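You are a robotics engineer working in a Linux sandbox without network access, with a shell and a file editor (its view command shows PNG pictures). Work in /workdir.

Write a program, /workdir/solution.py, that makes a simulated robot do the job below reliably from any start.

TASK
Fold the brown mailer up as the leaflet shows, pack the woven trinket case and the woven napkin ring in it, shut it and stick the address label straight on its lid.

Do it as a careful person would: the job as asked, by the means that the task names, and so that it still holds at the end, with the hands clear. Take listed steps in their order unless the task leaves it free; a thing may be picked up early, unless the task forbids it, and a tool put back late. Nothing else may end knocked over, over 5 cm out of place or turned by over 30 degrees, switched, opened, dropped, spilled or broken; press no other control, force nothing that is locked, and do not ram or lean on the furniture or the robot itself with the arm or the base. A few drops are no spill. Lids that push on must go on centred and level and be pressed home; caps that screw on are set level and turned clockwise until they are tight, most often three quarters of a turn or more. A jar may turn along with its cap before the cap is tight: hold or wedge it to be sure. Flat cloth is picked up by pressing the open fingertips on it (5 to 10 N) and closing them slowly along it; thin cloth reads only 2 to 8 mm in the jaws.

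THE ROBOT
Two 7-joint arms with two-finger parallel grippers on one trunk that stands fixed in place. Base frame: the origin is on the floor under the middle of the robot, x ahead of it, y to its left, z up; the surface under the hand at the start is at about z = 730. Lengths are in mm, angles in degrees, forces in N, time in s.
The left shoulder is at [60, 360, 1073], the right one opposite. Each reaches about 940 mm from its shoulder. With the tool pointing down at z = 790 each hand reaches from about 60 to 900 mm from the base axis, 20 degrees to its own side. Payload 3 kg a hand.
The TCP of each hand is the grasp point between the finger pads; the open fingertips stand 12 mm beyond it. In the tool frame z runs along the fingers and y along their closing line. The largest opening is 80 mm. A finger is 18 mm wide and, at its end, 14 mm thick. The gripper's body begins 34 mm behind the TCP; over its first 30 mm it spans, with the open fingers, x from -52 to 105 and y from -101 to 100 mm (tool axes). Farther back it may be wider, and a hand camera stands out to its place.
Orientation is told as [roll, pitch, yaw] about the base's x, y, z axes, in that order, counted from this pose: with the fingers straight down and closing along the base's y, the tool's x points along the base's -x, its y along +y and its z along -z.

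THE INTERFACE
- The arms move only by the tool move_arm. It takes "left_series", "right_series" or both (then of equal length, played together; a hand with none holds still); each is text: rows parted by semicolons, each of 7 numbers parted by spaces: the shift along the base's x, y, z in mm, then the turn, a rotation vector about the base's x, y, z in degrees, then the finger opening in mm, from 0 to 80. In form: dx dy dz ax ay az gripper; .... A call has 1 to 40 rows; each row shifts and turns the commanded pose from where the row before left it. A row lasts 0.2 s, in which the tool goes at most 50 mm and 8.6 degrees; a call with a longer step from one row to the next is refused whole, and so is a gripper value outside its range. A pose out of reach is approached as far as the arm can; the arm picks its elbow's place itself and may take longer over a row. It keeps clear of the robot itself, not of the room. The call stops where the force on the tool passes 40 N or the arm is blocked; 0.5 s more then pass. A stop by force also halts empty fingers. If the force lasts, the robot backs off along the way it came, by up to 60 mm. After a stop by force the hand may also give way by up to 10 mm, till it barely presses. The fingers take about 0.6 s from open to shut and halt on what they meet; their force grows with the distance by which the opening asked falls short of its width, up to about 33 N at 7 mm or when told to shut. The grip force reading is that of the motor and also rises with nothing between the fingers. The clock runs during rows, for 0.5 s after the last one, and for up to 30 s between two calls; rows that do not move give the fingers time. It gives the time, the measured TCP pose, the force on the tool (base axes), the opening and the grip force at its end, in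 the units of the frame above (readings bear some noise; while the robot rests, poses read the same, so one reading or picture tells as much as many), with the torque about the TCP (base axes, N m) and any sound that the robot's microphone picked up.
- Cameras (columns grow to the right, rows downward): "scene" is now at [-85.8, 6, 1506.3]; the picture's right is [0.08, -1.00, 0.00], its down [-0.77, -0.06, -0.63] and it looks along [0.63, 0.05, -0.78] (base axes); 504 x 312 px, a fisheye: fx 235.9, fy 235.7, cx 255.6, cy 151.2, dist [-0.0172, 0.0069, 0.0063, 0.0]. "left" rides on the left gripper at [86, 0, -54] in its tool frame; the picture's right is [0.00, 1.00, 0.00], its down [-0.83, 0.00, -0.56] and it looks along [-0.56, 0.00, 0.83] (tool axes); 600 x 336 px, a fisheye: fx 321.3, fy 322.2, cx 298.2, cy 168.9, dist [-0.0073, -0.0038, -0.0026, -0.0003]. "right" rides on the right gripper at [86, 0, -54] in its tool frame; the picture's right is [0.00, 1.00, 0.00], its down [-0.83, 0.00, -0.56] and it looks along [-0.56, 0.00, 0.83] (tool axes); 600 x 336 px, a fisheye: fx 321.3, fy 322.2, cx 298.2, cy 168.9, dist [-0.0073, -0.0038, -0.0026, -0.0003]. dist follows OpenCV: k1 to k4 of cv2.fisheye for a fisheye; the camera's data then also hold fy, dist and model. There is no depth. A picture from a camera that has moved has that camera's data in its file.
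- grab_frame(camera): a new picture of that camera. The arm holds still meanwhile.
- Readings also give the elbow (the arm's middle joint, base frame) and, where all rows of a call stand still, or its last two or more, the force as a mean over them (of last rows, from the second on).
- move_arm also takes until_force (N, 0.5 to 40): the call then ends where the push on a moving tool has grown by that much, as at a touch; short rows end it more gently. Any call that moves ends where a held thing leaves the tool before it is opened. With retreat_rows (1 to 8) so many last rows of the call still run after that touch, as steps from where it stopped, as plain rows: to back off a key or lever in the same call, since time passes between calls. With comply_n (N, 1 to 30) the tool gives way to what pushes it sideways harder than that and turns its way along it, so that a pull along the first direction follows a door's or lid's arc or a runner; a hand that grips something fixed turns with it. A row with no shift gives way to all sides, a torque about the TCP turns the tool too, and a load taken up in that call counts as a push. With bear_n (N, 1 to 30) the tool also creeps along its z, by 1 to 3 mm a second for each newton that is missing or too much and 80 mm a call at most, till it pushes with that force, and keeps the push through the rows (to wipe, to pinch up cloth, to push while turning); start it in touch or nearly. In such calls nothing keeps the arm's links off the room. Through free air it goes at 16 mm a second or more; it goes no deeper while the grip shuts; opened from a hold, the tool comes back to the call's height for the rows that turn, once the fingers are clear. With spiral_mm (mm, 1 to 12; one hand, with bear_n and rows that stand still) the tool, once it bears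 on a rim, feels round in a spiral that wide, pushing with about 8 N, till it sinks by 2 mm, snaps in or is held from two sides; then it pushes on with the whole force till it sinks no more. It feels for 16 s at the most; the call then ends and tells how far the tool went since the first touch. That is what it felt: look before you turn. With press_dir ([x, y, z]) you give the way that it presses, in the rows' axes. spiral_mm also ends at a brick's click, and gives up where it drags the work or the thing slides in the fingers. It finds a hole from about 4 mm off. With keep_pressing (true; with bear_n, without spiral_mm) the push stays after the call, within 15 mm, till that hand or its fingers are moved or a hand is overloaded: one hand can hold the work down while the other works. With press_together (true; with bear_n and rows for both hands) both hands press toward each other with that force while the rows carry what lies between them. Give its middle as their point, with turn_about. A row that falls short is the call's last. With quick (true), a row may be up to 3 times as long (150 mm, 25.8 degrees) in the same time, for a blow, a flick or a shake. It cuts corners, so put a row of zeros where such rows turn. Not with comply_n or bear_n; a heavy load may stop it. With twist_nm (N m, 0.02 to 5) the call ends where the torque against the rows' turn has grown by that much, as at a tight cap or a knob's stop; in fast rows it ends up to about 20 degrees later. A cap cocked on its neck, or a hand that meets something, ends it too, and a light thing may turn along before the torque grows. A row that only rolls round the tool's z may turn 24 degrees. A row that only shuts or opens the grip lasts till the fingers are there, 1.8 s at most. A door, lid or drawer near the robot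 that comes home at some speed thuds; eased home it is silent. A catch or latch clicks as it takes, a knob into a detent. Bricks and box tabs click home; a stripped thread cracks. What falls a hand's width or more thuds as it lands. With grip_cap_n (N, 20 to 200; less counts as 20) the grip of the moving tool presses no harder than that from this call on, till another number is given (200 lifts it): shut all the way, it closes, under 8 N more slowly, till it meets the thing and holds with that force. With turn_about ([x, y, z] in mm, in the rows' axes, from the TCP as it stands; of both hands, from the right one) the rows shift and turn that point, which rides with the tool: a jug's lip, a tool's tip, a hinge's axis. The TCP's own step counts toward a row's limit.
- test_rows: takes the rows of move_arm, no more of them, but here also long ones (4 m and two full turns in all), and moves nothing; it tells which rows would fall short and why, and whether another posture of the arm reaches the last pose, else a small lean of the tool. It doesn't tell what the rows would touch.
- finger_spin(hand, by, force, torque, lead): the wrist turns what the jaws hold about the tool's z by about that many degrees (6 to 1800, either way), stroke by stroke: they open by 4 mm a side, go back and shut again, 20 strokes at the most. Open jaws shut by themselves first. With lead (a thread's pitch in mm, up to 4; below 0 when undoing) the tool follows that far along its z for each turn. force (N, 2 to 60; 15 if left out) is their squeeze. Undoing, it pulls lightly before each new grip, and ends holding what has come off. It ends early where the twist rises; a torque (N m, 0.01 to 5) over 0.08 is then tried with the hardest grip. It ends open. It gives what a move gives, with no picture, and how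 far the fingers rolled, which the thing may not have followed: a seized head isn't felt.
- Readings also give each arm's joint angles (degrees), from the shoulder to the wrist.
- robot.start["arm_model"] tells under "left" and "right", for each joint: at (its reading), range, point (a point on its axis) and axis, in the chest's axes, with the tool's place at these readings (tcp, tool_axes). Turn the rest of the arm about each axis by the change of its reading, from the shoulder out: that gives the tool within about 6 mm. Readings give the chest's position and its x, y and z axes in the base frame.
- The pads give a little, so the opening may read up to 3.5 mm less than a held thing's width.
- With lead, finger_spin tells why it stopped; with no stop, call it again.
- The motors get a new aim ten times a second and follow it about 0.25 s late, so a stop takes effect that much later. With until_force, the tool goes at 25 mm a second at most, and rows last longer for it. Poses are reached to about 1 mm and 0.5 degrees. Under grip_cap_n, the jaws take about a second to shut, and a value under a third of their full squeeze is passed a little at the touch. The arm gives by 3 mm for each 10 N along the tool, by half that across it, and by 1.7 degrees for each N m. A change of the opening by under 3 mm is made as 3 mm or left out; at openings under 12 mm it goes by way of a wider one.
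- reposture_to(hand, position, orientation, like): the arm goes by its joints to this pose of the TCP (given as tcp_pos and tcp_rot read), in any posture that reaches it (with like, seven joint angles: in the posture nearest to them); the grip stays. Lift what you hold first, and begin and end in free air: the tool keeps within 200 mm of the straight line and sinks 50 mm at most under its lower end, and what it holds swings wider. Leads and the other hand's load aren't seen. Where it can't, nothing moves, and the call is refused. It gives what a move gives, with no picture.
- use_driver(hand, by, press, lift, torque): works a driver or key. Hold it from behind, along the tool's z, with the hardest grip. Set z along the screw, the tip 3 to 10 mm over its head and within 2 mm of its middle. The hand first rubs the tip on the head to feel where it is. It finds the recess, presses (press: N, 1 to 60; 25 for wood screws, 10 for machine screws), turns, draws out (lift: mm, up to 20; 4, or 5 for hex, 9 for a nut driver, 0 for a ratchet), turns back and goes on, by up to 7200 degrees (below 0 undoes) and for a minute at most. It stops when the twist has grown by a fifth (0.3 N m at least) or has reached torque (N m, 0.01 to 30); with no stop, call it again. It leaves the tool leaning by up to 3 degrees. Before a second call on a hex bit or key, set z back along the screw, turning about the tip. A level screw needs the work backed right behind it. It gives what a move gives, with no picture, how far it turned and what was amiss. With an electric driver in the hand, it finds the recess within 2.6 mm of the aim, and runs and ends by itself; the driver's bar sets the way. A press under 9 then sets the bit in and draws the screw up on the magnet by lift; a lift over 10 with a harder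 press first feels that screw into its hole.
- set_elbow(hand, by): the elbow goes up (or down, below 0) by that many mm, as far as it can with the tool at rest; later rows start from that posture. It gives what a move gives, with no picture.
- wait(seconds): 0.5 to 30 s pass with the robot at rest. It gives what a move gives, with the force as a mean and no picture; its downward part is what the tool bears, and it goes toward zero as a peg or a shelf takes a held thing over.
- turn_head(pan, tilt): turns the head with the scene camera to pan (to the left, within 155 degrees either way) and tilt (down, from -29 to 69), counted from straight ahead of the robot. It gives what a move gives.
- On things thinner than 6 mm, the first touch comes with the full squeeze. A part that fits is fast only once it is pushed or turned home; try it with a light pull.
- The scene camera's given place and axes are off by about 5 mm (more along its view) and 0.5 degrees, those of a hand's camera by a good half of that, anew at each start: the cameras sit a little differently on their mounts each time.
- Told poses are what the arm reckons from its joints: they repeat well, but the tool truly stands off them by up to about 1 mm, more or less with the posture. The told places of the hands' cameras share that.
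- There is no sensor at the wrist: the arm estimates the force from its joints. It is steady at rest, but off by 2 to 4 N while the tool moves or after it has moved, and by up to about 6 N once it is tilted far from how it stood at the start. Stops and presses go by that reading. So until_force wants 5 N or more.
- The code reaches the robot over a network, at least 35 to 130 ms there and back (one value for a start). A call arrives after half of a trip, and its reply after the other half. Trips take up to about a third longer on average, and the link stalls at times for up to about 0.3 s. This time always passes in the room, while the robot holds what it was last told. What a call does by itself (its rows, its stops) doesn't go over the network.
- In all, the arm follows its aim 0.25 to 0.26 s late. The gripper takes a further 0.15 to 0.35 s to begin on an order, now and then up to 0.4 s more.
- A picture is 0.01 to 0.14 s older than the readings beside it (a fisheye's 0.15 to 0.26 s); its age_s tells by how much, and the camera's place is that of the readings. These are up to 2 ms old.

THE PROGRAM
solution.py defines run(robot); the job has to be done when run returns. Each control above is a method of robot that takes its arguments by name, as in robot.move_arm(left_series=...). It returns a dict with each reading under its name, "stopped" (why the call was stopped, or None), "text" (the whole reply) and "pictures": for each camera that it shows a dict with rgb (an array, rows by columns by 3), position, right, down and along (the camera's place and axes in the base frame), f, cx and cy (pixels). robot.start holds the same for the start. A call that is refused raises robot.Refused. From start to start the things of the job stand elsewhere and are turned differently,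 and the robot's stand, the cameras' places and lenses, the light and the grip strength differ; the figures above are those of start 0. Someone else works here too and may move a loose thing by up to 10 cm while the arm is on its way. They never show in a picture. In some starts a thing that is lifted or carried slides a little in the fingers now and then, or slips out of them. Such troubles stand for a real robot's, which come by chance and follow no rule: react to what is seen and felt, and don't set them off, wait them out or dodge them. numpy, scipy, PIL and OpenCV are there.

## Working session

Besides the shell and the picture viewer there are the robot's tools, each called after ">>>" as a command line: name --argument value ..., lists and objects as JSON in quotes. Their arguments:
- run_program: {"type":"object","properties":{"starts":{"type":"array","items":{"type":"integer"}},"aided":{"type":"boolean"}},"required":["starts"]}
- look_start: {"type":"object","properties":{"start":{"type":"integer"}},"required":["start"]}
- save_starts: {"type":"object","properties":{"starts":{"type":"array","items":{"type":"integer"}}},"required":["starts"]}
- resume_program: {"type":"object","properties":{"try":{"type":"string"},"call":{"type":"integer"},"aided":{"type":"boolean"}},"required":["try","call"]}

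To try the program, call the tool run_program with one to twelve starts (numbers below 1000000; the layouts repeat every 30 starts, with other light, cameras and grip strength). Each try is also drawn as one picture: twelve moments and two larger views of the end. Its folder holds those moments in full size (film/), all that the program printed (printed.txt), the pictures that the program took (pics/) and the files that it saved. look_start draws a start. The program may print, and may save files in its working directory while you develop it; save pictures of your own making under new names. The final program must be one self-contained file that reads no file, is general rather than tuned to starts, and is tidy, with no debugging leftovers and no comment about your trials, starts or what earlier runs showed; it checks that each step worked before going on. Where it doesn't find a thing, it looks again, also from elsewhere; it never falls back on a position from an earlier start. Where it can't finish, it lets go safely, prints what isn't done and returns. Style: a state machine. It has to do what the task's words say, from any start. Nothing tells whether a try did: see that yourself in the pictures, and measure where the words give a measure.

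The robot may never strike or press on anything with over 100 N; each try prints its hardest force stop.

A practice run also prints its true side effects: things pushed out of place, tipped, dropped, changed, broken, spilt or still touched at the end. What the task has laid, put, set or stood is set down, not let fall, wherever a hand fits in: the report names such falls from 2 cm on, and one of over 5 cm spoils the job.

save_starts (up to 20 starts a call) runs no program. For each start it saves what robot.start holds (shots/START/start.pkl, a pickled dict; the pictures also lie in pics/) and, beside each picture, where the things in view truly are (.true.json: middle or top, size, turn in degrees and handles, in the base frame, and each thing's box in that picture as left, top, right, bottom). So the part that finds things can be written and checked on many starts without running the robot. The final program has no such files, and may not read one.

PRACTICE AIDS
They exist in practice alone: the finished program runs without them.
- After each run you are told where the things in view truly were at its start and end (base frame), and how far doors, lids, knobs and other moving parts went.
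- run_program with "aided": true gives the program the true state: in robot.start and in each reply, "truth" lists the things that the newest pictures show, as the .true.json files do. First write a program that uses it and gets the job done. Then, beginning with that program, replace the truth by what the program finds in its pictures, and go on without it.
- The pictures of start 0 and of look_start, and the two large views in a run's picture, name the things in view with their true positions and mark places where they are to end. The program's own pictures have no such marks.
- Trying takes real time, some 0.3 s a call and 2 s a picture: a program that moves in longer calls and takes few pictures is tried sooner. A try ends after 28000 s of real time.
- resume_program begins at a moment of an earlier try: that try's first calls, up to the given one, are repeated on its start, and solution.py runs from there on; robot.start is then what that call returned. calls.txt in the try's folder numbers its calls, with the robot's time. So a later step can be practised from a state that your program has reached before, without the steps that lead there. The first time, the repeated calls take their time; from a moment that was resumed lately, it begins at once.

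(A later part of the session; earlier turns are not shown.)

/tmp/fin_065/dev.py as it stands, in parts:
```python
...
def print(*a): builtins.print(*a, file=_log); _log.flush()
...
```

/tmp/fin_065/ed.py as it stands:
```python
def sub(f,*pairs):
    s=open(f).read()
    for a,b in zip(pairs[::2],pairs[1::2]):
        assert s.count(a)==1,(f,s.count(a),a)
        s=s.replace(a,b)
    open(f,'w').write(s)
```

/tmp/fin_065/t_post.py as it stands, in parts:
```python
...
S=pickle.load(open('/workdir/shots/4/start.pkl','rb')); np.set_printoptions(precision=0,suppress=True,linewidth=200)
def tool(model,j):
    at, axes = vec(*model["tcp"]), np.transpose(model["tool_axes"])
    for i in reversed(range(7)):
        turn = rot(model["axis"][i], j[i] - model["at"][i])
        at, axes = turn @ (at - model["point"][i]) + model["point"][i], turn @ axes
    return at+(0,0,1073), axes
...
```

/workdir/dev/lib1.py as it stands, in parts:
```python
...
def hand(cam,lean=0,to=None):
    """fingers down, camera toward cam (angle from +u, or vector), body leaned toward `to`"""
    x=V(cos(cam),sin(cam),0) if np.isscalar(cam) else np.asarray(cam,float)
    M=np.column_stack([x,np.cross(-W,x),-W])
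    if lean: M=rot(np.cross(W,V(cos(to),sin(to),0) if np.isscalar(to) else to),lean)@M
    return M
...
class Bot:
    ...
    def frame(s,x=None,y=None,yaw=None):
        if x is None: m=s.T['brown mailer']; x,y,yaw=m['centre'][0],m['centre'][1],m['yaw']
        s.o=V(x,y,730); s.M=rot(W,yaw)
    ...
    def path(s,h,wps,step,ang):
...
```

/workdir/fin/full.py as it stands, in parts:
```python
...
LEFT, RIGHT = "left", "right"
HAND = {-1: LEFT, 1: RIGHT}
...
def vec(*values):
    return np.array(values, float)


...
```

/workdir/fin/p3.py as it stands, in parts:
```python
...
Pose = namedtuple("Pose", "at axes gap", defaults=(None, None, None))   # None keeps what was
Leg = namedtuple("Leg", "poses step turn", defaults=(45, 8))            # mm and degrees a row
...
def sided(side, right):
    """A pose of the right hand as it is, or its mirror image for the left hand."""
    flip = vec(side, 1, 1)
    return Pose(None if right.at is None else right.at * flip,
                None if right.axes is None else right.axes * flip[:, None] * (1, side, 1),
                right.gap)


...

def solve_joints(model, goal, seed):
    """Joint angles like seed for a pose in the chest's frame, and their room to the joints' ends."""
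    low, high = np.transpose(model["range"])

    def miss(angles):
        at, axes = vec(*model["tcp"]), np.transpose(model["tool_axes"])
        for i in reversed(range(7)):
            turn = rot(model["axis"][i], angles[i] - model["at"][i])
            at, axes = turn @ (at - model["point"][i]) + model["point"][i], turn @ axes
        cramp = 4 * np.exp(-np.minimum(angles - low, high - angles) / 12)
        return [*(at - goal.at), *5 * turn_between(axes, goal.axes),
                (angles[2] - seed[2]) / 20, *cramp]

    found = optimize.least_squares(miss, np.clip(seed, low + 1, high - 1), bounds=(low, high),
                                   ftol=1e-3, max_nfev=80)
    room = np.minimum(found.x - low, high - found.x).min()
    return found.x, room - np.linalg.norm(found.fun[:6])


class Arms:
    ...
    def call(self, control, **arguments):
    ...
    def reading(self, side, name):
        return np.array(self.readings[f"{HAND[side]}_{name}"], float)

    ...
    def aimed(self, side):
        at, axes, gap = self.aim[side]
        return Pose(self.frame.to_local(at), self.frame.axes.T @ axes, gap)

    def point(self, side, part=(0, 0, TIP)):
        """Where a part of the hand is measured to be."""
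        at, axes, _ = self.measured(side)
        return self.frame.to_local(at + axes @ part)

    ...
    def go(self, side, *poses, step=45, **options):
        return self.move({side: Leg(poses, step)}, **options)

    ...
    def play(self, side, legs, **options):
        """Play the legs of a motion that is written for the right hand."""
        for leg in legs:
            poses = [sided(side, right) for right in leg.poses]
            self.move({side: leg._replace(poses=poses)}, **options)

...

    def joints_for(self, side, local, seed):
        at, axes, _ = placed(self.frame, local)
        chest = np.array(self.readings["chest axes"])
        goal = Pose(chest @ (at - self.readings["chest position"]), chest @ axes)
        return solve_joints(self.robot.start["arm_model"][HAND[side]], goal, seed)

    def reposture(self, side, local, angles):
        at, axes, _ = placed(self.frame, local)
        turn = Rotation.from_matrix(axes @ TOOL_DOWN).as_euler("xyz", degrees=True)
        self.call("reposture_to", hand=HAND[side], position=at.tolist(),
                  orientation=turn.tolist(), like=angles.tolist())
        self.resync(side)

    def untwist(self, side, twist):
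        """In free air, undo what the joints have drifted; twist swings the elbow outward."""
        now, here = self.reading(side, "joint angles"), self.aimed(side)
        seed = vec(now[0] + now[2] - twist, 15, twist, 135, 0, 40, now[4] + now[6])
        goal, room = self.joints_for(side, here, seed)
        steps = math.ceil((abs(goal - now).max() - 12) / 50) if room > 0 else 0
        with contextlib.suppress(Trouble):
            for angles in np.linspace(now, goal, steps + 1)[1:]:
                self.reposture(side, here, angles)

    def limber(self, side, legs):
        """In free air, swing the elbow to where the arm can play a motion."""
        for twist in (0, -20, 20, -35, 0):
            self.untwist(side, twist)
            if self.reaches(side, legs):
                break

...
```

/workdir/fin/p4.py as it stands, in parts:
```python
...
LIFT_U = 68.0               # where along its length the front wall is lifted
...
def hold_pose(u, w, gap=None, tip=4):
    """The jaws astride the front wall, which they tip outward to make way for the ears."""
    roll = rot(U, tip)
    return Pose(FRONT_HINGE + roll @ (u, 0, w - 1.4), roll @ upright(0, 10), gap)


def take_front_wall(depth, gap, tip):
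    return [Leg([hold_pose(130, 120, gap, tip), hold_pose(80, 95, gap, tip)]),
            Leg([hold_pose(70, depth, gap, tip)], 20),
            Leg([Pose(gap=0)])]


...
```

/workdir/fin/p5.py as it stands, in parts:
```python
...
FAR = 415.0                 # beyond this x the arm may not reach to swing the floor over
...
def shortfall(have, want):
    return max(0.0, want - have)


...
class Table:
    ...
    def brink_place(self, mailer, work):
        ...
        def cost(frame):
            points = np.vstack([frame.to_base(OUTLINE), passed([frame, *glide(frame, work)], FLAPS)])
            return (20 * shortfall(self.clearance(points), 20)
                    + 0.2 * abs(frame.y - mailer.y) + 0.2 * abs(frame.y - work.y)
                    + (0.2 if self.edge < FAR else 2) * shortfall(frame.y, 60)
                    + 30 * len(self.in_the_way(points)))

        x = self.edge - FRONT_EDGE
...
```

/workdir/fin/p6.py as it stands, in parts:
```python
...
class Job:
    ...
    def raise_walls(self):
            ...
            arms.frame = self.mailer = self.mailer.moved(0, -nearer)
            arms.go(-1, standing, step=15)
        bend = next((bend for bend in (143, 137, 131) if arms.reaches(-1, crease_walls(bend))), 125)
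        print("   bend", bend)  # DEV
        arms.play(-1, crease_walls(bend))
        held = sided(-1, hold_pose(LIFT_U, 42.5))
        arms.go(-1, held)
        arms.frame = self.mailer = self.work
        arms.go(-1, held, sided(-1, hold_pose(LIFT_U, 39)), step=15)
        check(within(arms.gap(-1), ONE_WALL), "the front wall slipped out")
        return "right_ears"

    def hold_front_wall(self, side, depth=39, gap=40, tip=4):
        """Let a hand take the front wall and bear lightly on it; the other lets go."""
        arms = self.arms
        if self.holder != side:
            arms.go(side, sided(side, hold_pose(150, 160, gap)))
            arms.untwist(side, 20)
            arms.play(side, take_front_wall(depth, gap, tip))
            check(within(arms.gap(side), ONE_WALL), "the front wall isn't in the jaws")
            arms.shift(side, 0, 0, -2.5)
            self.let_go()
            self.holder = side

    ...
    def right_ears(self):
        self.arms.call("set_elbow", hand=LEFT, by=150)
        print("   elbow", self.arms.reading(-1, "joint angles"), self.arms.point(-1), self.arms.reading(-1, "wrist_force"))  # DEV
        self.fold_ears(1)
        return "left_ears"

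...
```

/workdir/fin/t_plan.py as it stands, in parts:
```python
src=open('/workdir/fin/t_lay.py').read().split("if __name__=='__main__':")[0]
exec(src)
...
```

```bash
cd /workdir/fin && cat > /tmp/e1.py <<'EOF'
import sys; sys.path.insert(0,'/workdir/fin')
from ed import sub
sub('p6.py', '''        self.arms.call("set_elbow", hand=LEFT, by=150)
        print("   elbow", self.arms.reading(-1, "joint angles"), self.arms.point(-1), self.arms.reading(-1, "wrist_force"))  # DEV
''','',
'''        arms.go(-1, held, sided(-1, hold_pose(LIFT_U, 39)), step=15)
''','''        arms.go(-1, held, step=15)
        arms.draw_wrist_back(-1)
        arms.go(-1, sided(-1, hold_pose(LIFT_U, 39)))
''',
'''            arms.play(side, take_front_wall(depth, gap, tip))
''','''            arms.play(side, straddle_front_wall(depth, gap, tip))
            arms.draw_wrist_back(side)
            arms.go(side, Pose(gap=0))
''')
sub('p4.py','''def take_front_wall(''','''def straddle_front_wall(''','''            Leg([hold_pose(70, depth, gap, tip)], 20),
            Leg([Pose(gap=0)])]''','''            Leg([hold_pose(70, depth, gap, tip)], 20)]''')
sub('p3.py','''def solve_joints(model, goal, seed):
    """Joint angles like seed for a pose in the chest's frame, and their room to the joints' ends."""
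''','''def solve_joints(model, goal, seed, kept):
    """Joint angles for a pose in the chest's frame, and their room to the joints' ends.

    They are like seed, and the joint of index kept most of all.
    """
''','''(angles[2] - seed[2]) / 20''','''(angles[kept] - seed[kept]) / 20''',
'''    def joints_for(self, side, local, seed):''','''    def joints_for(self, side, local, seed, kept=2):''',
'''[HAND[side]], goal, seed)''','''[HAND[side]], goal, seed, kept)''',
'''    def limber(self''','''    def draw_wrist_back(self, side):
        """Swing a wrist that stands toward the other arm away, in steps that barely stir the hand."""
        here = self.aimed(side)
        with contextlib.suppress(Trouble):
            for roll in np.arange(self.reading(side, "joint angles")[4] - 10, 20, -10):
                seed = self.reading(side, "joint angles")
                seed[4] = roll
                self.reposture(side, here, self.joints_for(side, here, seed, kept=4)[0])

    def limber(self''')
sub('p5.py','''                    + (0.2 if self.edge < FAR else 2) * shortfall(frame.y, 60)
''','''                    + (0.2 if self.edge < FAR else 2) * shortfall(frame.y, 60)
                    + shortfall(math.hypot(frame.x - 114, frame.y - 292), 360)
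''')
EOF
python3 /tmp/e1.py; sed -i 's/take_front_wall/straddle_front_wall/' t_post.py; cat > /tmp/t.py <<'EOF'
exec(open('/workdir/fin/t_sim2.py').read().split("MM={")[0])
m=S['arm_model']['left']
for q0 in ([63,25,-39,149,84,22,-144],[26,15,-4,157,92,9,-160]):
    q=vec(*q0); at,ax=tool(m,q); g=Pose(at-(0,0,1073),ax)
    for roll in np.arange(q[4]-10,20,-10):
        s=q.copy(); s[4]=roll; n,room=solve_joints(m,g,s,4); mid=tool(m,(q+n)/2)[0]-at
        print(n,round(room),np.round(mid*10)); q=n
EOF
python3 /tmp/t.py; python3 t_plan.py 2 3 4 10 25 28 29 18 22 13 | cut -c1-200
```

```text
[  37.   20.  -15.  150.   76.   12. -140.] 24 [-45.  17. -52.]
[  17.   19.    5.  151.   66.    6. -135.] 23 [-19.  11. -22.]
[   4.   19.   16.  153.   57.    3. -128.] 21 [-6.  7. -8.]
[  -4.   20.   22.  154.   47.    1. -120.] 20 [-1.  5. -3.]
[  -9.   20.   25.  156.   37.   -1. -112.] 18 [ 1.  4. -1.]
[ -12.   20.   27.  157.   27.   -1. -104.] 17 [ 2.  3. -1.]
[  -5.   17.   26.  157.   89.    1. -160.] 17 [-28.  15. -32.]
[ -24.   21.   44.  158.   82.   -5. -156.] 16 [-21.  14. -21.]
[ -29.   22.   48.  160.   73.   -7. -149.] 14 [-2.  4. -2.]
[ -32.   22.   49.  161.   66.   -8. -142.] 13 [ 1.  3. -1.]
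[ -33.   22.   49.  163.   58.   -9. -135.] 11 [ 2.  2. -0.]
[ -34.   21.   49.  164.   49.   -9. -128.] 10 [ 3.  2. -0.]
[ -34.   21.   47.  166.   40.   -9. -120.] 8 [ 4.  2. -0.]
import 0.0 23608 265
 2 work 495 210 c31 brink 320 15 D10 c23 h26/27 [180   0]/[15 24] a0.25 B4 c33 h120/26 [180   0]/[-120    0] a0.00 1.7 1.7
 3 work 510 135 c21 brink 320 0 B6 c33 h111/19 [180   0]/[-15   0] a0.00 1.4 0.2
 4 work 495 30 c30 brink 327 -60 B7 c32 h107/47 [180   0]/[0 0] a0.00 1.2 0.2
10 work 495 150 c32 brink 320 0 B9 c33 h103/16 [180   0]/[15 24] a0.00 1.6 0.2
25 work 435 120 c21 brink 320 0 D7 c22 h85/27 [180   0]/[0 0] a0.00 B4 c33 h117/19 [180   0]/[0 0] a0.00 1.3 1.5
28 work 495 120 c29 brink 320 0 D11 c27 h23/28 [225   0]/[45  0] a0.03 D11 c48 h48/27 [180   0]/[0 0] a0.00 B4 c33 h120/31 [180   0]/[0 0] a0.00 1.4 2.1
29 work 495 210 c29 brink 320 30 B8 c33 h97/24 [180   0]/[60 24] a0.00 1.1 0.2
18 work 480 195 c20 brink 377 45 D11 c25 h73/27 [195   0]/[15  0] a0.19 D4 c23 h27/14 [165   0]/[-30  24] a0.12 D9 c16 h27/13 [135   0]/[60 24] a0.15 D9 c23 h90/22 [210   0]/[-75   0] a0.25 B4 c53 h15
22 work 435 225 c23 brink 363 60 B6 c37 h163/21 [180   0]/[45 24] a0.00 1.6 0.2
13 work 447 15 c20 brink 421 30 D9 c24 h30/40 [240   0]/[0 0] a0.05 D11 c11 h76/9 [135   0]/[60 24] a0.33 D10 c5 h143/30 [210   0]/[30  0] a0.18 B4 c5 h144/31 [180   0]/[-75   0] a0.00 1.8 5.3
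```

```bash
cd /workdir/fin && cat > /tmp/e1.py <<'EOF'
import sys,re; sys.path.insert(0,'/workdir/fin')
from ed import sub
s=open('p3.py').read(); a=s.index('    def draw_wrist_back'); b=s.index('    def limber'); open('p3.py','w').write(s[:a]+s[b:])
sub('p6.py', '''        arms.draw_wrist_back(-1)
''','''        arms.untwist(-1, 20, stride=10)
''','''            arms.play(side, straddle_front_wall(depth, gap, tip))
            arms.draw_wrist_back(side)
            arms.go(side, Pose(gap=0))
''','''            arms.play(side, take_front_wall(depth, gap, tip))
''')
sub('p4.py','''def straddle_front_wall(''','''def take_front_wall(''','''            Leg([hold_pose(70, depth, gap, tip)], 20)]''','''            Leg([hold_pose(70, depth, gap, tip)], 20),
            Leg([Pose(gap=0)])]''')
sub('p3.py','''def solve_joints(model, goal, seed, kept):
    """Joint angles for a pose in the chest's frame, and their room to the joints' ends.

    They are like seed, and the joint of index kept most of all.
    """
''','''def solve_joints(model, goal, seed):
    """Joint angles like seed for a pose in the chest's frame, and their room to the joints' ends."""
''','''(angles[kept] - seed[kept]) / 20''','''(angles[2] - seed[2]) / 20''',
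'''    def joints_for(self, side, local, seed, kept=2):''','''    def joints_for(self, side, local, seed):''',
'''[HAND[side]], goal, seed, kept)''','''[HAND[side]], goal, seed)''',
'''    def untwist(self, side, twist):
        """In free air, undo what the joints have drifted; twist swings the elbow outward."""
''','''    def untwist(self, side, twist, stride=50):
        """Undo what the joints have drifted; twist swings the elbow outward.

        The hand strays on the way, the less the shorter the joints' strides are.
        """
''','''- 12) / 50)''','''- 12) / stride)''')
EOF
python3 /tmp/e1.py; sed -i 's/straddle_front_wall/take_front_wall/' t_post.py; ./mk "" 1
```

```text
(no output)
```

>>> run_program --starts '[0,2,10,17,23,29]' --aided true

```text
start 0: the program ran to its end; ended at 289 s after 178 calls; force stops 0; side effects: order box front is still touched; order box left side is still touched; order box left inner is still touched; picture: runs/072_start0/film.png
truly, at the start (base frame, mm): brown mailer middle [410.0, -30.0, 731.0], turned -84.0 degrees; woven trinket case middle [421.0, 275.0, 741.0], turned -167.0 degrees; brown mailer inside top [414.0, -30.0, 733.0], turned -84.0 degrees; woven napkin ring middle [534.0, 216.0, 740.0], turned 26.0 degrees; address label middle [689.0, -242.0, 805.0], turned -92.0 degrees; label feeder middle [732.0, -243.0, 767.0], turned -92.0 degrees; brown mailer right lid wing middle [578.0, -116.0, 731.0], turned to 0.0 degrees (shut 90.0, open 0.0); brown mailer right back ear middle [499.0, -134.0, 731.0], turned to 0.0 degrees (shut 90.0, open 0.0); brown mailer right inner wall middle [429.0, -214.0, 731.0], turned to -0.0 degrees (shut 90.0, open 0.0); brown mailer right wall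 top middle [425.0, -183.0, 731.0], turned to -0.0 degrees (shut 90.0, open 0.0); brown mailer right outer wall middle [422.0, -152.0, 731.0], turned to -0.0 degrees (shut 90.0, open 0.0); brown mailer lid middle [567.0, -14.0, 731.0], turned to -0.0 degrees (shut 90.0, open 0.0); brown mailer tuck flap middle [642.0, -6.0, 731.0], turned to -0.0 degrees (shut 90.0, open 0.0); brown mailer back wall middle [489.0, -22.0, 731.0], turned to -0.0 degrees (shut 90.0, open 0.0); brown mailer right front ear middle [343.0, -150.0, 731.0], turned to -0.0 degrees (shut 90.0, open 0.0); brown mailer left lid wing middle [557.0, 88.0, 731.0], turned to 0.0 degrees (shut 90.0, open 0.0)
truly, at the end (base frame, mm): brown mailer middle [471.0, -2.0, 732.0], turned -89.0 degrees; woven trinket case middle [389.0, 280.0, 741.0], turned -166.0 degrees; brown mailer inside top [475.0, -2.0, 733.0], turned -89.0 degrees; woven napkin ring middle [609.0, 280.0, 740.0], turned 26.0 degrees; brown mailer left inner wall middle [470.0, 81.0, 766.0], turned to 116.3 degrees (shut 90.0, open 0.0); brown mailer left outer wall middle [470.0, 92.0, 760.0], turned to 89.8 degrees (shut 90.0, open 0.0); brown mailer left front ear middle [438.0, 88.0, 761.0], turned to 89.9 degrees (shut 90.0, open 0.0); brown mailer left wall top middle [470.0, 89.0, 791.0], turned to 52.0 degrees (shut 90.0, open 0.0); brown mailer right front ear middle [440.0, -92.0, 760.0], turned to 89.0 degrees (shut 90.0, open 0.0); brown mailer left back ear middle [514.0, 89.0, 766.0], turned to 89.6 degrees (shut 90.0, open 0.0); brown mailer front wall middle [417.0, -2.0, 760.0], turned to 85.0 degrees (shut 90.0, open 0.0); brown mailer right outer wall middle [472.0, -124.0, 732.0], turned to 0.6 degrees (shut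 90.0, open 0.0); brown mailer right back ear middle [516.0, -92.0, 766.0], turned to 87.3 degrees (shut 90.0, open 0.0); brown mailer right wall top middle [472.0, -156.0, 732.0], turned to 0.0 degrees (shut 90.0, open 0.0); brown mailer back wall middle [535.0, -1.0, 757.0], turned to 62.2 degrees (shut 90.0, open 0.0); brown mailer right inner wall middle [473.0, -187.0, 732.0], turned to -0.0 degrees (shut 90.0, open 0.0)
truly, parts that move: brown mailer right lid wing turns from 90 (shut) to 0 (open) degrees: 0 at the start, -0.4 to 0.6 on the way, -0.4 at the end; brown mailer right back ear turns from 90 (shut) to 0 (open) degrees: 0 at the start, 0 to 149.4 on the way, 87.3 at the end; brown mailer right inner wall turns from 90 (shut) to 0 (open) degrees: -0 at the start, -0 to -0 on the way, -0 at the end; brown mailer right wall top turns from 90 (shut) to 0 (open) degrees: -0 at the start, -0 to -0 on the way, 0 at the end; brown mailer right outer wall turns from 90 (shut) to 0 (open) degrees: -0 at the start, -0 to 8.9 on the way, 0.6 at the end; brown mailer lid turns from 90 (shut) to 0 (open) degrees: -0 at the start, -0 to 5 on the way, 1.3 at the end; brown mailer tuck flap turns from 90 (shut) to 0 (open) degrees: -0 at the start, -0 to 0.1 on the way, 0.1 at the end; brown mailer back wall turns from 90 (shut) to 0 (open) degrees: -0 at the start, -0 to 138.8 on the way, 62.2 at the end

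start 2: the program ran to its end; ended at 281 s after 175 calls; force stops 0; side effects: order box front is still touched; picture: runs/072_start2/film.png
truly, at the start (base frame, mm): brown mailer middle [386.0, -5.0, 731.0], turned -50.0 degrees; woven trinket case middle [605.0, 314.0, 741.0], turned 91.0 degrees; brown mailer inside top [389.0, -3.0, 733.0], turned -50.0 degrees; woven napkin ring middle [492.0, 381.0, 740.0], turned 28.0 degrees; address label middle [525.0, -267.0, 805.0], turned -61.0 degrees; label feeder middle [563.0, -246.0, 767.0], turned -61.0 degrees; brown mailer right inner wall middle [506.0, -146.0, 731.0], turned to -0.0 degrees (shut 90.0, open 0.0); brown mailer right wall top middle [485.0, -122.0, 731.0], turned to -0.0 degrees (shut 90.0, open 0.0); brown mailer right outer wall middle [465.0, -98.0, 731.0], turned to -0.0 degrees (shut 90.0, open 0.0); brown mailer right back ear middle [518.0, -40.0, 731.0], turned to 0.0 degrees (shut 90.0, open 0.0); brown mailer left lid wing middle [440.0, 176.0, 731.0], turned to 0.0 degrees (shut 90.0, open 0.0); brown mailer tuck flap middle [563.0, 146.0, 731.0], turned to -0.0 degrees (shut 90.0, open 0.0); brown mailer right front ear middle [399.0, -142.0, 731.0], turned to -0.0 degrees (shut 90.0, open 0.0); brown mailer right lid wing middle [573.0, 20.0, 731.0], turned to 0.0 degrees (shut 90.0, open 0.0); brown mailer lid middle [506.0, 98.0, 731.0], turned to -0.0 degrees (shut 90.0, open 0.0); brown mailer back wall middle [447.0, 47.0, 731.0], turned to -0.0 degrees (shut 90.0, open 0.0)
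truly, at the end (base frame, mm): brown mailer middle [495.0, 213.0, 732.0], turned -90.0 degrees; woven trinket case middle [622.0, 320.0, 741.0], turned 92.0 degrees; brown mailer inside top [499.0, 213.0, 733.0], turned -90.0 degrees; woven napkin ring middle [379.0, 383.0, 740.0], turned 29.0 degrees; address label middle [525.0, -267.0, 805.0], turned -61.0 degrees; brown mailer left front ear middle [441.0, 325.0, 759.0], turned to 0.0 degrees (shut 90.0, open 0.0); brown mailer front wall middle [441.0, 212.0, 760.0], turned to 85.1 degrees (shut 90.0, open 0.0); brown mailer right front ear middle [464.0, 123.0, 761.0], turned to 89.9 degrees (shut 90.0, open 0.0); brown mailer left outer wall middle [495.0, 335.0, 732.0], turned to 0.5 degrees (shut 90.0, open 0.0); brown mailer left wall top middle [495.0, 366.0, 732.0], turned to -0.0 degrees (shut 90.0, open 0.0); brown mailer right outer wall middle [495.0, 91.0, 732.0], turned to 0.3 degrees (shut 90.0, open 0.0); brown mailer right back ear middle [539.0, 121.0, 766.0], turned to 86.1 degrees (shut 90.0, open 0.0); brown mailer left back ear middle [558.0, 325.0, 756.0], turned to 1.3 degrees (shut 90.0, open 0.0); brown mailer right wall top middle [495.0, 59.0, 732.0], turned to 0.2 degrees (shut 90.0, open 0.0); brown mailer left inner wall middle [495.0, 397.0, 733.0], turned to 0.0 degrees (shut 90.0, open 0.0); brown mailer back wall middle [559.0, 213.0, 757.0], turned to 63.7 degrees (shut 90.0, open 0.0)
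truly, parts that move: brown mailer right inner wall turns from 90 (shut) to 0 (open) degrees: -0 at the start, -0 to -0 on the way, -0 at the end; brown mailer right wall top turns from 90 (shut) to 0 (open) degrees: -0 at the start, -0 to 0.5 on the way, 0.2 at the end; brown mailer right outer wall turns from 90 (shut) to 0 (open) degrees: -0 at the start, -0.1 to 0.4 on the way, 0.3 at the end; brown mailer right back ear turns from 90 (shut) to 0 (open) degrees: 0 at the start, -0.4 to 146.9 on the way, 86.1 at the end; brown mailer left lid wing turns from 90 (shut) to 0 (open) degrees: 0 at the start, 0 to 0.5 on the way, 0.5 at the end; brown mailer tuck flap turns from 90 (shut) to 0 (open) degrees: -0 at the start, -0 to 0.1 on the way, 0.1 at the end; brown mailer right front ear turns from 90 (shut) to 0 (open) degrees: -0 at the start, -0 to 153.9 on the way, 89.9 at the end; brown mailer right lid wing turns from 90 (shut) to 0 (open) degrees: 0 at the start, -0.9 to 0.6 on the way, -0.8 at the end

start 10: the program ran to its end; ended at 281 s after 163 calls; force stops 0; side effects: order box front is still touched; order box left side is still touched; order box left inner is still touched; picture: runs/072_start10/film.png
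truly, at the start (base frame, mm): brown mailer middle [387.0, -66.0, 731.0], turned -103.0 degrees; woven trinket case middle [566.0, 305.0, 741.0], turned -110.0 degrees; brown mailer inside top [391.0, -67.0, 733.0], turned -103.0 degrees; woven napkin ring middle [426.0, 247.0, 740.0], turned -10.0 degrees; address label middle [467.0, -346.0, 805.0], turned -70.0 degrees; label feeder middle [508.0, -331.0, 767.0], turned -70.0 degrees; brown mailer right lid wing middle [518.0, -202.0, 731.0], turned to 0.0 degrees (shut 90.0, open 0.0); brown mailer right back ear middle [438.0, -193.0, 731.0], turned to 0.0 degrees (shut 90.0, open 0.0); brown mailer right wall top middle [352.0, -216.0, 731.0], turned to -0.0 degrees (shut 90.0, open 0.0); brown mailer right outer wall middle [359.0, -185.0, 731.0], turned to -0.0 degrees (shut 90.0, open 0.0); brown mailer lid middle [541.0, -102.0, 731.0], turned to -0.0 degrees (shut 90.0, open 0.0); brown mailer right inner wall middle [345.0, -246.0, 731.0], turned to -0.0 degrees (shut 90.0, open 0.0); brown mailer back wall middle [465.0, -84.0, 731.0], turned to -0.0 degrees (shut 90.0, open 0.0); brown mailer tuck flap middle [614.0, -120.0, 731.0], turned to -0.0 degrees (shut 90.0, open 0.0); brown mailer right front ear middle [285.0, -157.0, 731.0], turned to -0.0 degrees (shut 90.0, open 0.0); brown mailer left lid wing middle [565.0, -3.0, 731.0], turned to 0.0 degrees (shut 90.0, open 0.0)
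truly, at the end (base frame, mm): brown mailer middle [494.0, 150.0, 732.0], turned -89.0 degrees; woven trinket case middle [638.0, 420.0, 741.0], turned -109.0 degrees; brown mailer inside top [498.0, 150.0, 734.0], turned -89.0 degrees; woven napkin ring middle [400.0, 419.0, 740.0], turned -4.0 degrees; address label middle [467.0, -346.0, 805.0], turned -70.0 degrees; brown mailer left inner wall middle [493.0, 230.0, 767.0], turned to 114.5 degrees (shut 90.0, open 0.0); brown mailer left outer wall middle [493.0, 243.0, 761.0], turned to 89.5 degrees (shut 90.0, open 0.0); brown mailer left front ear middle [462.0, 239.0, 762.0], turned to 90.2 degrees (shut 90.0, open 0.0); brown mailer left wall top middle [493.0, 240.0, 792.0], turned to 49.7 degrees (shut 90.0, open 0.0); brown mailer right front ear middle [464.0, 59.0, 760.0], turned to 88.9 degrees (shut 90.0, open 0.0); brown mailer left back ear middle [537.0, 240.0, 767.0], turned to 89.3 degrees (shut 90.0, open 0.0); brown mailer front wall middle [440.0, 149.0, 760.0], turned to 85.0 degrees (shut 90.0, open 0.0); brown mailer right outer wall middle [496.0, 28.0, 732.0], turned to 0.6 degrees (shut 90.0, open 0.0); brown mailer right back ear middle [540.0, 59.0, 766.0], turned to 86.8 degrees (shut 90.0, open 0.0); brown mailer right wall top middle [496.0, -4.0, 732.0], turned to 0.0 degrees (shut 90.0, open 0.0); brown mailer back wall middle [559.0, 150.0, 757.0], turned to 61.8 degrees (shut 90.0, open 0.0)
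truly, parts that move: brown mailer right lid wing turns from 90 (shut) to 0 (open) degrees: 0 at the start, 0 to 0.6 on the way, -0 at the end; brown mailer right back ear turns from 90 (shut) to 0 (open) degrees: 0 at the start, 0 to 148.2 on the way, 86.8 at the end; brown mailer right wall top turns from 90 (shut) to 0 (open) degrees: -0 at the start, -0 to -0 on the way, 0 at the end; brown mailer right outer wall turns from 90 (shut) to 0 (open) degrees: -0 at the start, -0 to 8.9 on the way, 0.6 at the end; brown mailer lid turns from 90 (shut) to 0 (open) degrees: -0 at the start, -0 to 4.7 on the way, 1.2 at the end; brown mailer right inner wall turns from 90 (shut) to 0 (open) degrees: -0 at the start, -0 to -0 on the way, -0 at the end; brown mailer back wall turns from 90 (shut) to 0 (open) degrees: -0 at the start, -0 to 138.7 on the way, 61.8 at the end; brown mailer tuck flap turns from 90 (shut) to 0 (open) degrees: -0 at the start, -0 to -0 on the way, 0 at the end

start 17: the program ran to its end; ended at 285 s after 158 calls; force stops 0; side effects: order box front is still touched; order box left side is still touched; order box left inner is still touched; woven trinket case was let fall 3 cm into its place; picture: runs/072_start17/film.png
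truly, at the start (base frame, mm): brown mailer middle [429.0, 20.0, 731.0], turned -110.0 degrees; woven trinket case middle [578.0, 261.0, 741.0], turned -82.0 degrees; brown mailer inside top [432.0, 19.0, 733.0], turned -110.0 degrees; woven napkin ring middle [471.0, 399.0, 740.0], turned -64.0 degrees; address label middle [529.0, -264.0, 805.0], turned -105.0 degrees; label feeder middle [570.0, -275.0, 767.0], turned -105.0 degrees; leaflet middle [805.0, -45.0, 863.0], turned -95.0 degrees; brown mailer tuck flap middle [647.0, -61.0, 731.0], turned to -0.0 degrees (shut 90.0, open 0.0); brown mailer right lid wing middle [542.0, -131.0, 731.0], turned to 0.0 degrees (shut 90.0, open 0.0); brown mailer left inner wall middle [493.0, 194.0, 731.0], turned to -0.0 degrees (shut 90.0, open 0.0); brown mailer lid middle [577.0, -35.0, 731.0], turned to -0.0 degrees (shut 90.0, open 0.0); brown mailer left wall top middle [482.0, 165.0, 731.0], turned to -0.0 degrees (shut 90.0, open 0.0); brown mailer right back ear middle [463.0, -112.0, 731.0], turned to 0.0 degrees (shut 90.0, open 0.0); brown mailer left outer wall middle [471.0, 135.0, 731.0], turned to -0.0 degrees (shut 90.0, open 0.0); brown mailer left back ear middle [541.0, 98.0, 731.0], turned to 0.0 degrees (shut 90.0, open 0.0); brown mailer back wall middle [504.0, -8.0, 731.0], turned to -0.0 degrees (shut 90.0, open 0.0)
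truly, at the end (base frame, mm): brown mailer middle [513.0, 210.0, 732.0], turned -89.0 degrees; woven trinket case middle [616.0, 330.0, 741.0], turned -67.0 degrees; brown mailer inside top [517.0, 210.0, 733.0], turned -89.0 degrees; woven napkin ring middle [420.0, 479.0, 740.0], turned -63.0 degrees; address label middle [529.0, -264.0, 805.0], turned -105.0 degrees; brown mailer left inner wall middle [512.0, 291.0, 767.0], turned to 122.9 degrees (shut 90.0, open 0.0); brown mailer left outer wall middle [511.0, 303.0, 760.0], turned to 90.2 degrees (shut 90.0, open 0.0); brown mailer left front ear middle [480.0, 299.0, 760.0], turned to 90.3 degrees (shut 90.0, open 0.0); brown mailer left wall top middle [511.0, 300.0, 791.0], turned to 42.7 degrees (shut 90.0, open 0.0); brown mailer right front ear middle [482.0, 119.0, 760.0], turned to 89.0 degrees (shut 90.0, open 0.0); brown mailer left back ear middle [556.0, 300.0, 766.0], turned to 89.6 degrees (shut 90.0, open 0.0); brown mailer front wall middle [459.0, 209.0, 760.0], turned to 84.9 degrees (shut 90.0, open 0.0); brown mailer right outer wall middle [514.0, 88.0, 732.0], turned to 0.7 degrees (shut 90.0, open 0.0); brown mailer right back ear middle [559.0, 119.0, 766.0], turned to 86.3 degrees (shut 90.0, open 0.0); brown mailer right wall top middle [515.0, 56.0, 732.0], turned to -0.0 degrees (shut 90.0, open 0.0); brown mailer back wall middle [578.0, 210.0, 757.0], turned to 61.5 degrees (shut 90.0, open 0.0)
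truly, parts that move: brown mailer tuck flap turns from 90 (shut) to 0 (open) degrees: -0 at the start, -0 to 0.1 on the way, 0 at the end; brown mailer right lid wing turns from 90 (shut) to 0 (open) degrees: 0 at the start, -1.4 to 0.6 on the way, -1.3 at the end; brown mailer left inner wall turns from 90 (shut) to 0 (open) degrees: -0 at the start, -0 to 125.4 on the way, 122.9 at the end; brown mailer lid turns from 90 (shut) to 0 (open) degrees: -0 at the start, -0.2 to 5.5 on the way, 1.1 at the end; brown mailer left wall top turns from 90 (shut) to 0 (open) degrees: -0 at the start, -0 to 42.7 on the way, 42.7 at the end; brown mailer right back ear turns from 90 (shut) to 0 (open) degrees: 0 at the start, 0 to 147.5 on the way, 86.3 at the end; brown mailer left outer wall turns from 90 (shut) to 0 (open) degrees: -0 at the start, -2.5 to 90.6 on the way, 90.2 at the end; brown mailer left back ear turns from 90 (shut) to 0 (open) degrees: 0 at the start, -1.6 to 92.6 on the way, 89.6 at the end

start 23: the program ran to its end; ended at 186 s after 112 calls; force stops 0; side effects: order box front is still touched; picture: runs/072_start23/film.png
truly, at the start (base frame, mm): brown mailer middle [376.0, 153.0, 731.0], turned -90.0 degrees; woven trinket case middle [546.0, 373.0, 741.0], turned 39.0 degrees; brown mailer inside top [380.0, 153.0, 733.0], turned -90.0 degrees; woven napkin ring middle [648.0, 365.0, 740.0], turned -64.0 degrees; address label middle [435.0, -253.0, 805.0], turned -105.0 degrees; brown mailer left wall top middle [375.0, 307.0, 731.0], turned to -0.0 degrees (shut 90.0, open 0.0); brown mailer left outer wall middle [376.0, 275.0, 731.0], turned to -0.0 degrees (shut 90.0, open 0.0); brown mailer left inner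 wall middle [375.0, 338.0, 731.0], turned to 0.0 degrees (shut 90.0, open 0.0); brown mailer left back ear middle [454.0, 266.0, 731.0], turned to 0.0 degrees (shut 90.0, open 0.0); brown mailer left front ear middle [297.0, 266.0, 731.0], turned to -0.0 degrees (shut 90.0, open 0.0); brown mailer left lid wing middle [534.0, 257.0, 731.0], turned to 0.0 degrees (shut 90.0, open 0.0); brown mailer right lid wing middle [535.0, 51.0, 731.0], turned to 0.0 degrees (shut 90.0, open 0.0); leaflet middle [841.0, 130.0, 863.0], turned -87.0 degrees; brown mailer back wall middle [456.0, 154.0, 731.0], turned to -0.0 degrees (shut 90.0, open 0.0); brown mailer tuck flap middle [609.0, 154.0, 731.0], turned to -0.0 degrees (shut 90.0, open 0.0); brown mailer lid middle [534.0, 154.0, 731.0], turned to -0.0 degrees (shut 90.0, open 0.0)
truly, at the end (base frame, mm): brown mailer middle [494.0, 211.0, 732.0], turned -90.0 degrees; woven trinket case middle [636.0, 480.0, 741.0], turned 40.0 degrees; brown mailer inside top [498.0, 211.0, 733.0], turned -90.0 degrees; address label middle [435.0, -253.0, 805.0], turned -105.0 degrees; brown mailer left front ear middle [441.0, 323.0, 758.0], turned to 0.0 degrees (shut 90.0, open 0.0); brown mailer front wall middle [441.0, 211.0, 760.0], turned to 85.5 degrees (shut 90.0, open 0.0); brown mailer right front ear middle [463.0, 121.0, 760.0], turned to 90.5 degrees (shut 90.0, open 0.0); brown mailer left outer wall middle [494.0, 333.0, 732.0], turned to 0.5 degrees (shut 90.0, open 0.0); brown mailer left wall top middle [494.0, 365.0, 732.0], turned to 0.1 degrees (shut 90.0, open 0.0); brown mailer right outer wall middle [494.0, 89.0, 732.0], turned to 0.3 degrees (shut 90.0, open 0.0); brown mailer right back ear middle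 [538.0, 120.0, 766.0], turned to 86.5 degrees (shut 90.0, open 0.0); brown mailer left back ear middle [558.0, 323.0, 756.0], turned to 0.1 degrees (shut 90.0, open 0.0); brown mailer right wall top middle [494.0, 57.0, 732.0], turned to -0.0 degrees (shut 90.0, open 0.0); brown mailer left inner wall middle [494.0, 396.0, 732.0], turned to -0.0 degrees (shut 90.0, open 0.0); brown mailer back wall middle [559.0, 211.0, 757.0], turned to 62.8 degrees (shut 90.0, open 0.0); brown mailer right inner wall middle [494.0, 26.0, 732.0], turned to -0.0 degrees (shut 90.0, open 0.0)
truly, parts that move: brown mailer left wall top turns from 90 (shut) to 0 (open) degrees: -0 at the start, -0 to 0.1 on the way, 0.1 at the end; brown mailer left outer wall turns from 90 (shut) to 0 (open) degrees: -0 at the start, -2.4 to 0.8 on the way, 0.5 at the end; brown mailer left inner wall turns from 90 (shut) to 0 (open) degrees: 0 at the start, 0 to 0 on the way, -0 at the end; brown mailer left back ear turns from 90 (shut) to 0 (open) degrees: 0 at the start, -1.4 to 0.1 on the way, 0.1 at the end; brown mailer left front ear turns from 90 (shut) to 0 (open) degrees: -0 at the start, -0 to -0 on the way, 0 at the end; brown mailer left lid wing turns from 90 (shut) to 0 (open) degrees: 0 at the start, 0 to 0.3 on the way, 0.2 at the end; brown mailer right lid wing turns from 90 (shut) to 0 (open) degrees: 0 at the start, -0.6 to 0.7 on the way, -0.6 at the end; brown mailer back wall turns from 90 (shut) to 0 (open) degrees: -0 at the start, -0 to 138.6 on the way, 62.8 at the end

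start 29: the program ran to its end; ended at 131 s after 82 calls; force stops 1, the hardest at 40 N; side effects: order box front is still touched; picture: runs/072_start29/film.png
truly, at the start (base frame, mm): brown mailer middle [404.0, 3.0, 731.0], turned -104.0 degrees; woven trinket case middle [553.0, 268.0, 741.0], turned -6.0 degrees; brown mailer inside top [408.0, 2.0, 733.0], turned -104.0 degrees; woven napkin ring middle [464.0, 394.0, 740.0], turned -22.0 degrees; address label middle [506.0, -271.0, 805.0], turned -108.0 degrees; brown mailer right lid wing middle [534.0, -135.0, 731.0], turned to 0.0 degrees (shut 90.0, open 0.0); brown mailer lid middle [558.0, -35.0, 731.0], turned to -0.0 degrees (shut 90.0, open 0.0); brown mailer right back ear middle [453.0, -125.0, 731.0], turned to 0.0 degrees (shut 90.0, open 0.0); brown mailer back wall middle [482.0, -17.0, 731.0], turned to -0.0 degrees (shut 90.0, open 0.0); brown mailer tuck flap middle [630.0, -53.0, 731.0], turned to -0.0 degrees (shut 90.0, open 0.0); brown mailer left inner wall middle [448.0, 182.0, 731.0], turned to -0.0 degrees (shut 90.0, open 0.0); label feeder middle [547.0, -285.0, 767.0], turned -108.0 degrees; brown mailer left lid wing middle [583.0, 64.0, 731.0], turned to 0.0 degrees (shut 90.0, open 0.0); brown mailer right outer wall middle [375.0, -116.0, 731.0], turned to -0.0 degrees (shut 90.0, open 0.0); brown mailer left wall top middle [441.0, 152.0, 731.0], turned to -0.0 degrees (shut 90.0, open 0.0); brown mailer right wall top middle [367.0, -147.0, 731.0], turned to -0.0 degrees (shut 90.0, open 0.0)
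truly, at the end (base frame, mm): brown mailer middle [323.0, 29.0, 732.0], turned -90.0 degrees; woven trinket case middle [636.0, 481.0, 741.0], turned -7.0 degrees; brown mailer inside top [327.0, 29.0, 733.0], turned -90.0 degrees; woven napkin ring middle [400.0, 480.0, 740.0], turned -15.0 degrees; address label middle [506.0, -271.0, 805.0], turned -108.0 degrees; brown mailer left front ear middle [270.0, 142.0, 759.0], turned to 0.0 degrees (shut 90.0, open 0.0); brown mailer front wall middle [271.0, 29.0, 760.0], turned to 88.2 degrees (shut 90.0, open 0.0); brown mailer left outer wall middle [322.0, 151.0, 732.0], turned to 0.7 degrees (shut 90.0, open 0.0); brown mailer left wall top middle [322.0, 183.0, 732.0], turned to 0.1 degrees (shut 90.0, open 0.0); brown mailer left back ear middle [383.0, 142.0, 757.0], turned to 0.8 degrees (shut 90.0, open 0.0); brown mailer back wall middle [384.0, 30.0, 759.0], turned to 70.7 degrees (shut 90.0, open 0.0); brown mailer left inner wall middle [322.0, 214.0, 733.0], turned to 0.0 degrees (shut 90.0, open 0.0); brown mailer left lid wing middle [410.0, 133.0, 833.0], turned to 0.8 degrees (shut 90.0, open 0.0); brown mailer lid middle [410.0, 30.0, 832.0], turned to 0.2 degrees (shut 90.0, open 0.0); brown mailer right front ear middle [271.0, -83.0, 759.0], turned to 0.0 degrees (shut 90.0, open 0.0); brown mailer right outer wall middle [324.0, -93.0, 732.0], turned to 0.1 degrees (shut 90.0, open 0.0)
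truly, parts that move: brown mailer right lid wing turns from 90 (shut) to 0 (open) degrees: 0 at the start, 0 to 0.8 on the way, 0.8 at the end; brown mailer lid turns from 90 (shut) to 0 (open) degrees: -0 at the start, -0 to 5.8 on the way, 0.2 at the end; brown mailer right back ear turns from 90 (shut) to 0 (open) degrees: 0 at the start, 0 to 0.3 on the way, 0.3 at the end; brown mailer back wall turns from 90 (shut) to 0 (open) degrees: -0 at the start, -0 to 138.9 on the way, 70.7 at the end; brown mailer tuck flap turns from 90 (shut) to 0 (open) degrees: -0 at the start, -0 to -0 on the way, 0 at the end; brown mailer left inner wall turns from 90 (shut) to 0 (open) degrees: -0 at the start, -0 to -0 on the way, 0 at the end; brown mailer left lid wing turns from 90 (shut) to 0 (open) degrees: 0 at the start, 0 to 0.8 on the way, 0.8 at the end; brown mailer right outer wall turns from 90 (shut) to 0 (open) degrees: -0 at the start, -0 to 0.1 on the way, 0.1 at the end
```

```bash
cd /workdir/fin; for s in 2 23 29; do ./L 072_start$s/ 9 230 's/x/x/' 2>/dev/null; done; for s in 0 10 17; do echo "## $s"; sed -n '/== left_ears/,$p' ../runs/072_start$s/log.txt | sed 's/ J\[\[.*//' | cut -c1-170 | sed -n '18,70p' | grep -v "locate_he\|untwist\|test every" | head -$([ $s = 0 ] && echo 40 || echo 12); done
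```

```text
00:18:35
#### 072_start2/calls.txt
#### 072_start2/film
#### 072_start2/film.png
#### 072_start2/log.txt
#### 072_start2/pics
#### 072_start2/printed.txt
#### 072_start2/solution.py
#### 072_start2/state_0.pkl
#### 072_start2/state_108.pkl
#### 072_start2/state_147.pkl
#### 072_start2/state_16.pkl
#### 072_start2/state_169.pkl
#### 072_start2/state_43.pkl
#### 072_start2/state_6.pkl
#### 072_start2/state_61.pkl
#### 072_start2/state_66.pkl
#### 072_start2/state_92.pkl
00:18:35
#### 072_start23/calls.txt
#### 072_start23/film
#### 072_start23/film.png
#### 072_start23/log.txt
#### 072_start23/pics
#### 072_start23/printed.txt
#### 072_start23/solution.py
#### 072_start23/state_0.pkl
#### 072_start23/state_106.pkl
#### 072_start23/state_16.pkl
#### 072_start23/state_42.pkl
#### 072_start23/state_59.pkl
#### 072_start23/state_6.pkl
#### 072_start23/state_84.pkl
00:18:35
#### 072_start29/calls.txt
#### 072_start29/film
#### 072_start29/film.png
#### 072_start29/log.txt
#### 072_start29/pics
#### 072_start29/printed.txt
#### 072_start29/solution.py
#### 072_start29/state_0.pkl
#### 072_start29/state_16.pkl
#### 072_start29/state_42.pkl
#### 072_start29/state_58.pkl
#### 072_start29/state_6.pkl
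## 0
137 t211 fold_ears l[-165,20,33] g0.0 F[1,0,0] | mailer[474,-4,731,-91,0] LbackEar=45 
138 t213 fold_ears l[-105,18,26] g0.0 F[-2,1,0] |  
139 t215 fold_ears l[-73,39,27] g0.0 F[-1,0,0] | back=73 
140 t222 fold_ears l[-73,39,27] g0.0 F[0,1,-1] |  
   holder 2.5 [-1.6 -2.8 13.6] [ 0.4 -0.2  0. ]
141 t224 fold_ears l[-160,-1,70] g0.0 F[0,1,-2] |  
142 t227 fold_ears l[-124,-129,26] g79.6 F[-1,1,0] |  
143 t232 fold_ears l[-68,-76,27] g79.6 F[-3,4,-1] | LfrontEar=157 
144 t237 fold_ears l[-68,-76,27] g79.6 F[-3,3,-1] |  
145 t239 fold_ears l[-135,-73,31] g79.6 F[-1,1,-2] | LfrontEar=91 
146 t241 fold_ears l[-160,-72,111] g79.6 F[0,2,-1] |  
147 t242 fold_ears r[68,-52,25] g2.9 F[-1,-1,10] |  
   fit 150 L1 ['left'] q0.95 [468.5  -1.8 -89.6] moved [ 0.8 -0.9 -0.4] err [-0.2 -2.5  0.4]
   brown 0.0
151 t248 left_ears l[-50,140,220] g75.6 F[0,1,-1] |  
152 t250 left_ears l[-49,117,163] g75.6 F[0,1,1] |  
153 t251 left_ears l[-51,7,170] g75.6 F[0,2,0] | back=92 
154 t253 left_ears l[-190,84,234] g75.6 F[0,2,-2] | back=80 
== left_wall call 154 t253 cpu5 [ 19   4  -1 127   2  53 -72] [ 25  25  14 148  13  -2 -67]
   fit 157 L1 ['left'] q0.89 [467.9  -1.7 -89.8] moved [-0.  -0.6 -0.2] err [-0.3 -2.1  0.2]
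159 t257 wedge_und l[-258,-15,87] g0.0 F[0,1,0] |  
160 t259 wedge_und l[-238,-15,9] g0.0 F[-1,2,0] r[71,-51,29] g2.9 F[-1,-2,4] | mailer[470,-3,746,-90,9] Router=9 
161 t260 wedge_und l[-211,-16,9] g0.0 F[0,1,-2] |  
162 t262 wedge_und r[68,-50,25] g2.9 F[3,-4,9] | mailer[471,-3,732,-90,0] Linner=4 Louter=9 Ltop=5 Router=1 
163 t266 fold_side l[-108,-16,92] g0.0 F[-1,0,0] | LbackEar=80 Linner=9 Louter=73 Ltop=22 
164 t268 fold_side l[-228,-16,117] g0.0 F[1,1,-3] | back=61 Linner=2 Louter=32 Ltop=11 
165 t271 fold_side l[-230,-10,52] g49.7 F[-5,1,2] | LbackEar=45 Linner=6 Louter=27 Ltop=17 
166 t274 fold_side l[-140,-12,95] g50.0 F[-2,0,-1] | LbackEar=77 Louter=69 Ltop=34 
167 t276 fold_side l[-99,-12,92] g50.0 F[-1,0,0] | LbackEar=91 Linner=9 Louter=90 Ltop=38 
168 t277 fold_side l[-86,-12,65] g69.8 F[-3,0,3] | LbackEar=94 Linner=28 Ltop=59 
169 t279 fold_side l[-83,-11,36] g65.9 F[0,1,4] | LbackEar=90 Linner=62 Ltop=65 
170 t281 fold_side l[-83,-12,24] g38.5 F[1,1,3] | Linner=92 Ltop=58 
171 t282 fold_side l[-84,-12,21] g24.1 F[2,1,2] | mailer[471,0,731,-89,0] Linner=106 Ltop=53 
172 t283 lock_wall l[-86,-11,21] g17.3 F[-2,2,6] | Linner=115 
173 t285 lock_wall l[-86,-12,21] g16.6 F[-1,2,0] |  
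174 t287 lock_wall l[-86,-11,21] g16.2 F[2,2,0] |  
175 t289 lock_wall l[-86,-12,21] g16.2 F[2,2,0] |  
TROUBLE left_wall the inner wall isn't folded in
END t289 label[689,-242,805,-92,0] mailer[471,-2,732,-89,0] back=62 front=85 LbackEar=90 LfrontEar=90 Linner=116 Louter=90 Ltop=52 RbackEar=87 RfrontEar=89 feeder[732,-24
## 10
124 t210 fold_ears l[-73,38,27] g0.0 F[-1,-3,-2] | back=74 
125 t216 fold_ears l[-73,38,27] g0.0 F[-1,-2,-1] |  
   holder 2.8 [ 1.7 -2.2 11.7] [ 0.2 -0.1 -0.1]
126 t218 fold_ears l[-160,-1,69] g0.0 F[-1,-1,-2] |  
127 t222 fold_ears l[-124,-130,26] g79.4 F[0,-3,-2] |  
128 t226 fold_ears l[-67,-76,26] g79.8 F[-1,-1,-1] | LfrontEar=158 
129 t232 fold_ears l[-67,-76,26] g79.8 F[-1,-1,-1] |  
130 t234 fold_ears l[-134,-72,30] g79.4 F[1,-2,-3] | LfrontEar=92 
131 t235 fold_ears l[-158,-73,110] g79.4 F[-1,-2,-3] |  
132 t236 fold_ears r[70,-52,26] g2.8 F[2,1,4] |  
135 pic left mailer[495,149,731,-90,0]
   fit 135 L1 ['left'] q0.97 [493.7 149.8 -89.7] moved [ 0.6  0.2 -0.5] err [-0.8 -1.3  0.3]
## 17
119 t212 fold_ears l[-73,39,26] g0.0 F[-2,0,0] | back=73 
120 t218 fold_ears l[-73,39,26] g0.0 F[-2,0,0] |  
   holder 2.9 [-1.  -2.9  9.3] [ 0.1 -0.4 -0.2]
121 t221 fold_ears l[-160,-1,69] g0.0 F[-1,0,0] |  
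122 t224 fold_ears l[-123,-130,26] g79.6 F[-1,0,1] |  
123 t228 fold_ears l[-67,-76,27] g80.0 F[0,1,-1] | LfrontEar=160 
124 t234 fold_ears l[-67,-75,27] g80.0 F[0,0,0] |  
125 t236 fold_ears l[-134,-73,30] g79.6 F[1,0,0] | LfrontEar=93 
126 t237 fold_ears l[-160,-73,110] g79.6 F[1,0,1] |  
127 t238 fold_ears r[66,-52,26] g2.9 F[2,1,3] |  
   fit 130 L1 ['left'] q0.94 [512.2 208.5 -90. ] moved [ 1.1  0.6 -1.1] err [ 0.5 -2.8 -0. ]
   brown 0.0
```

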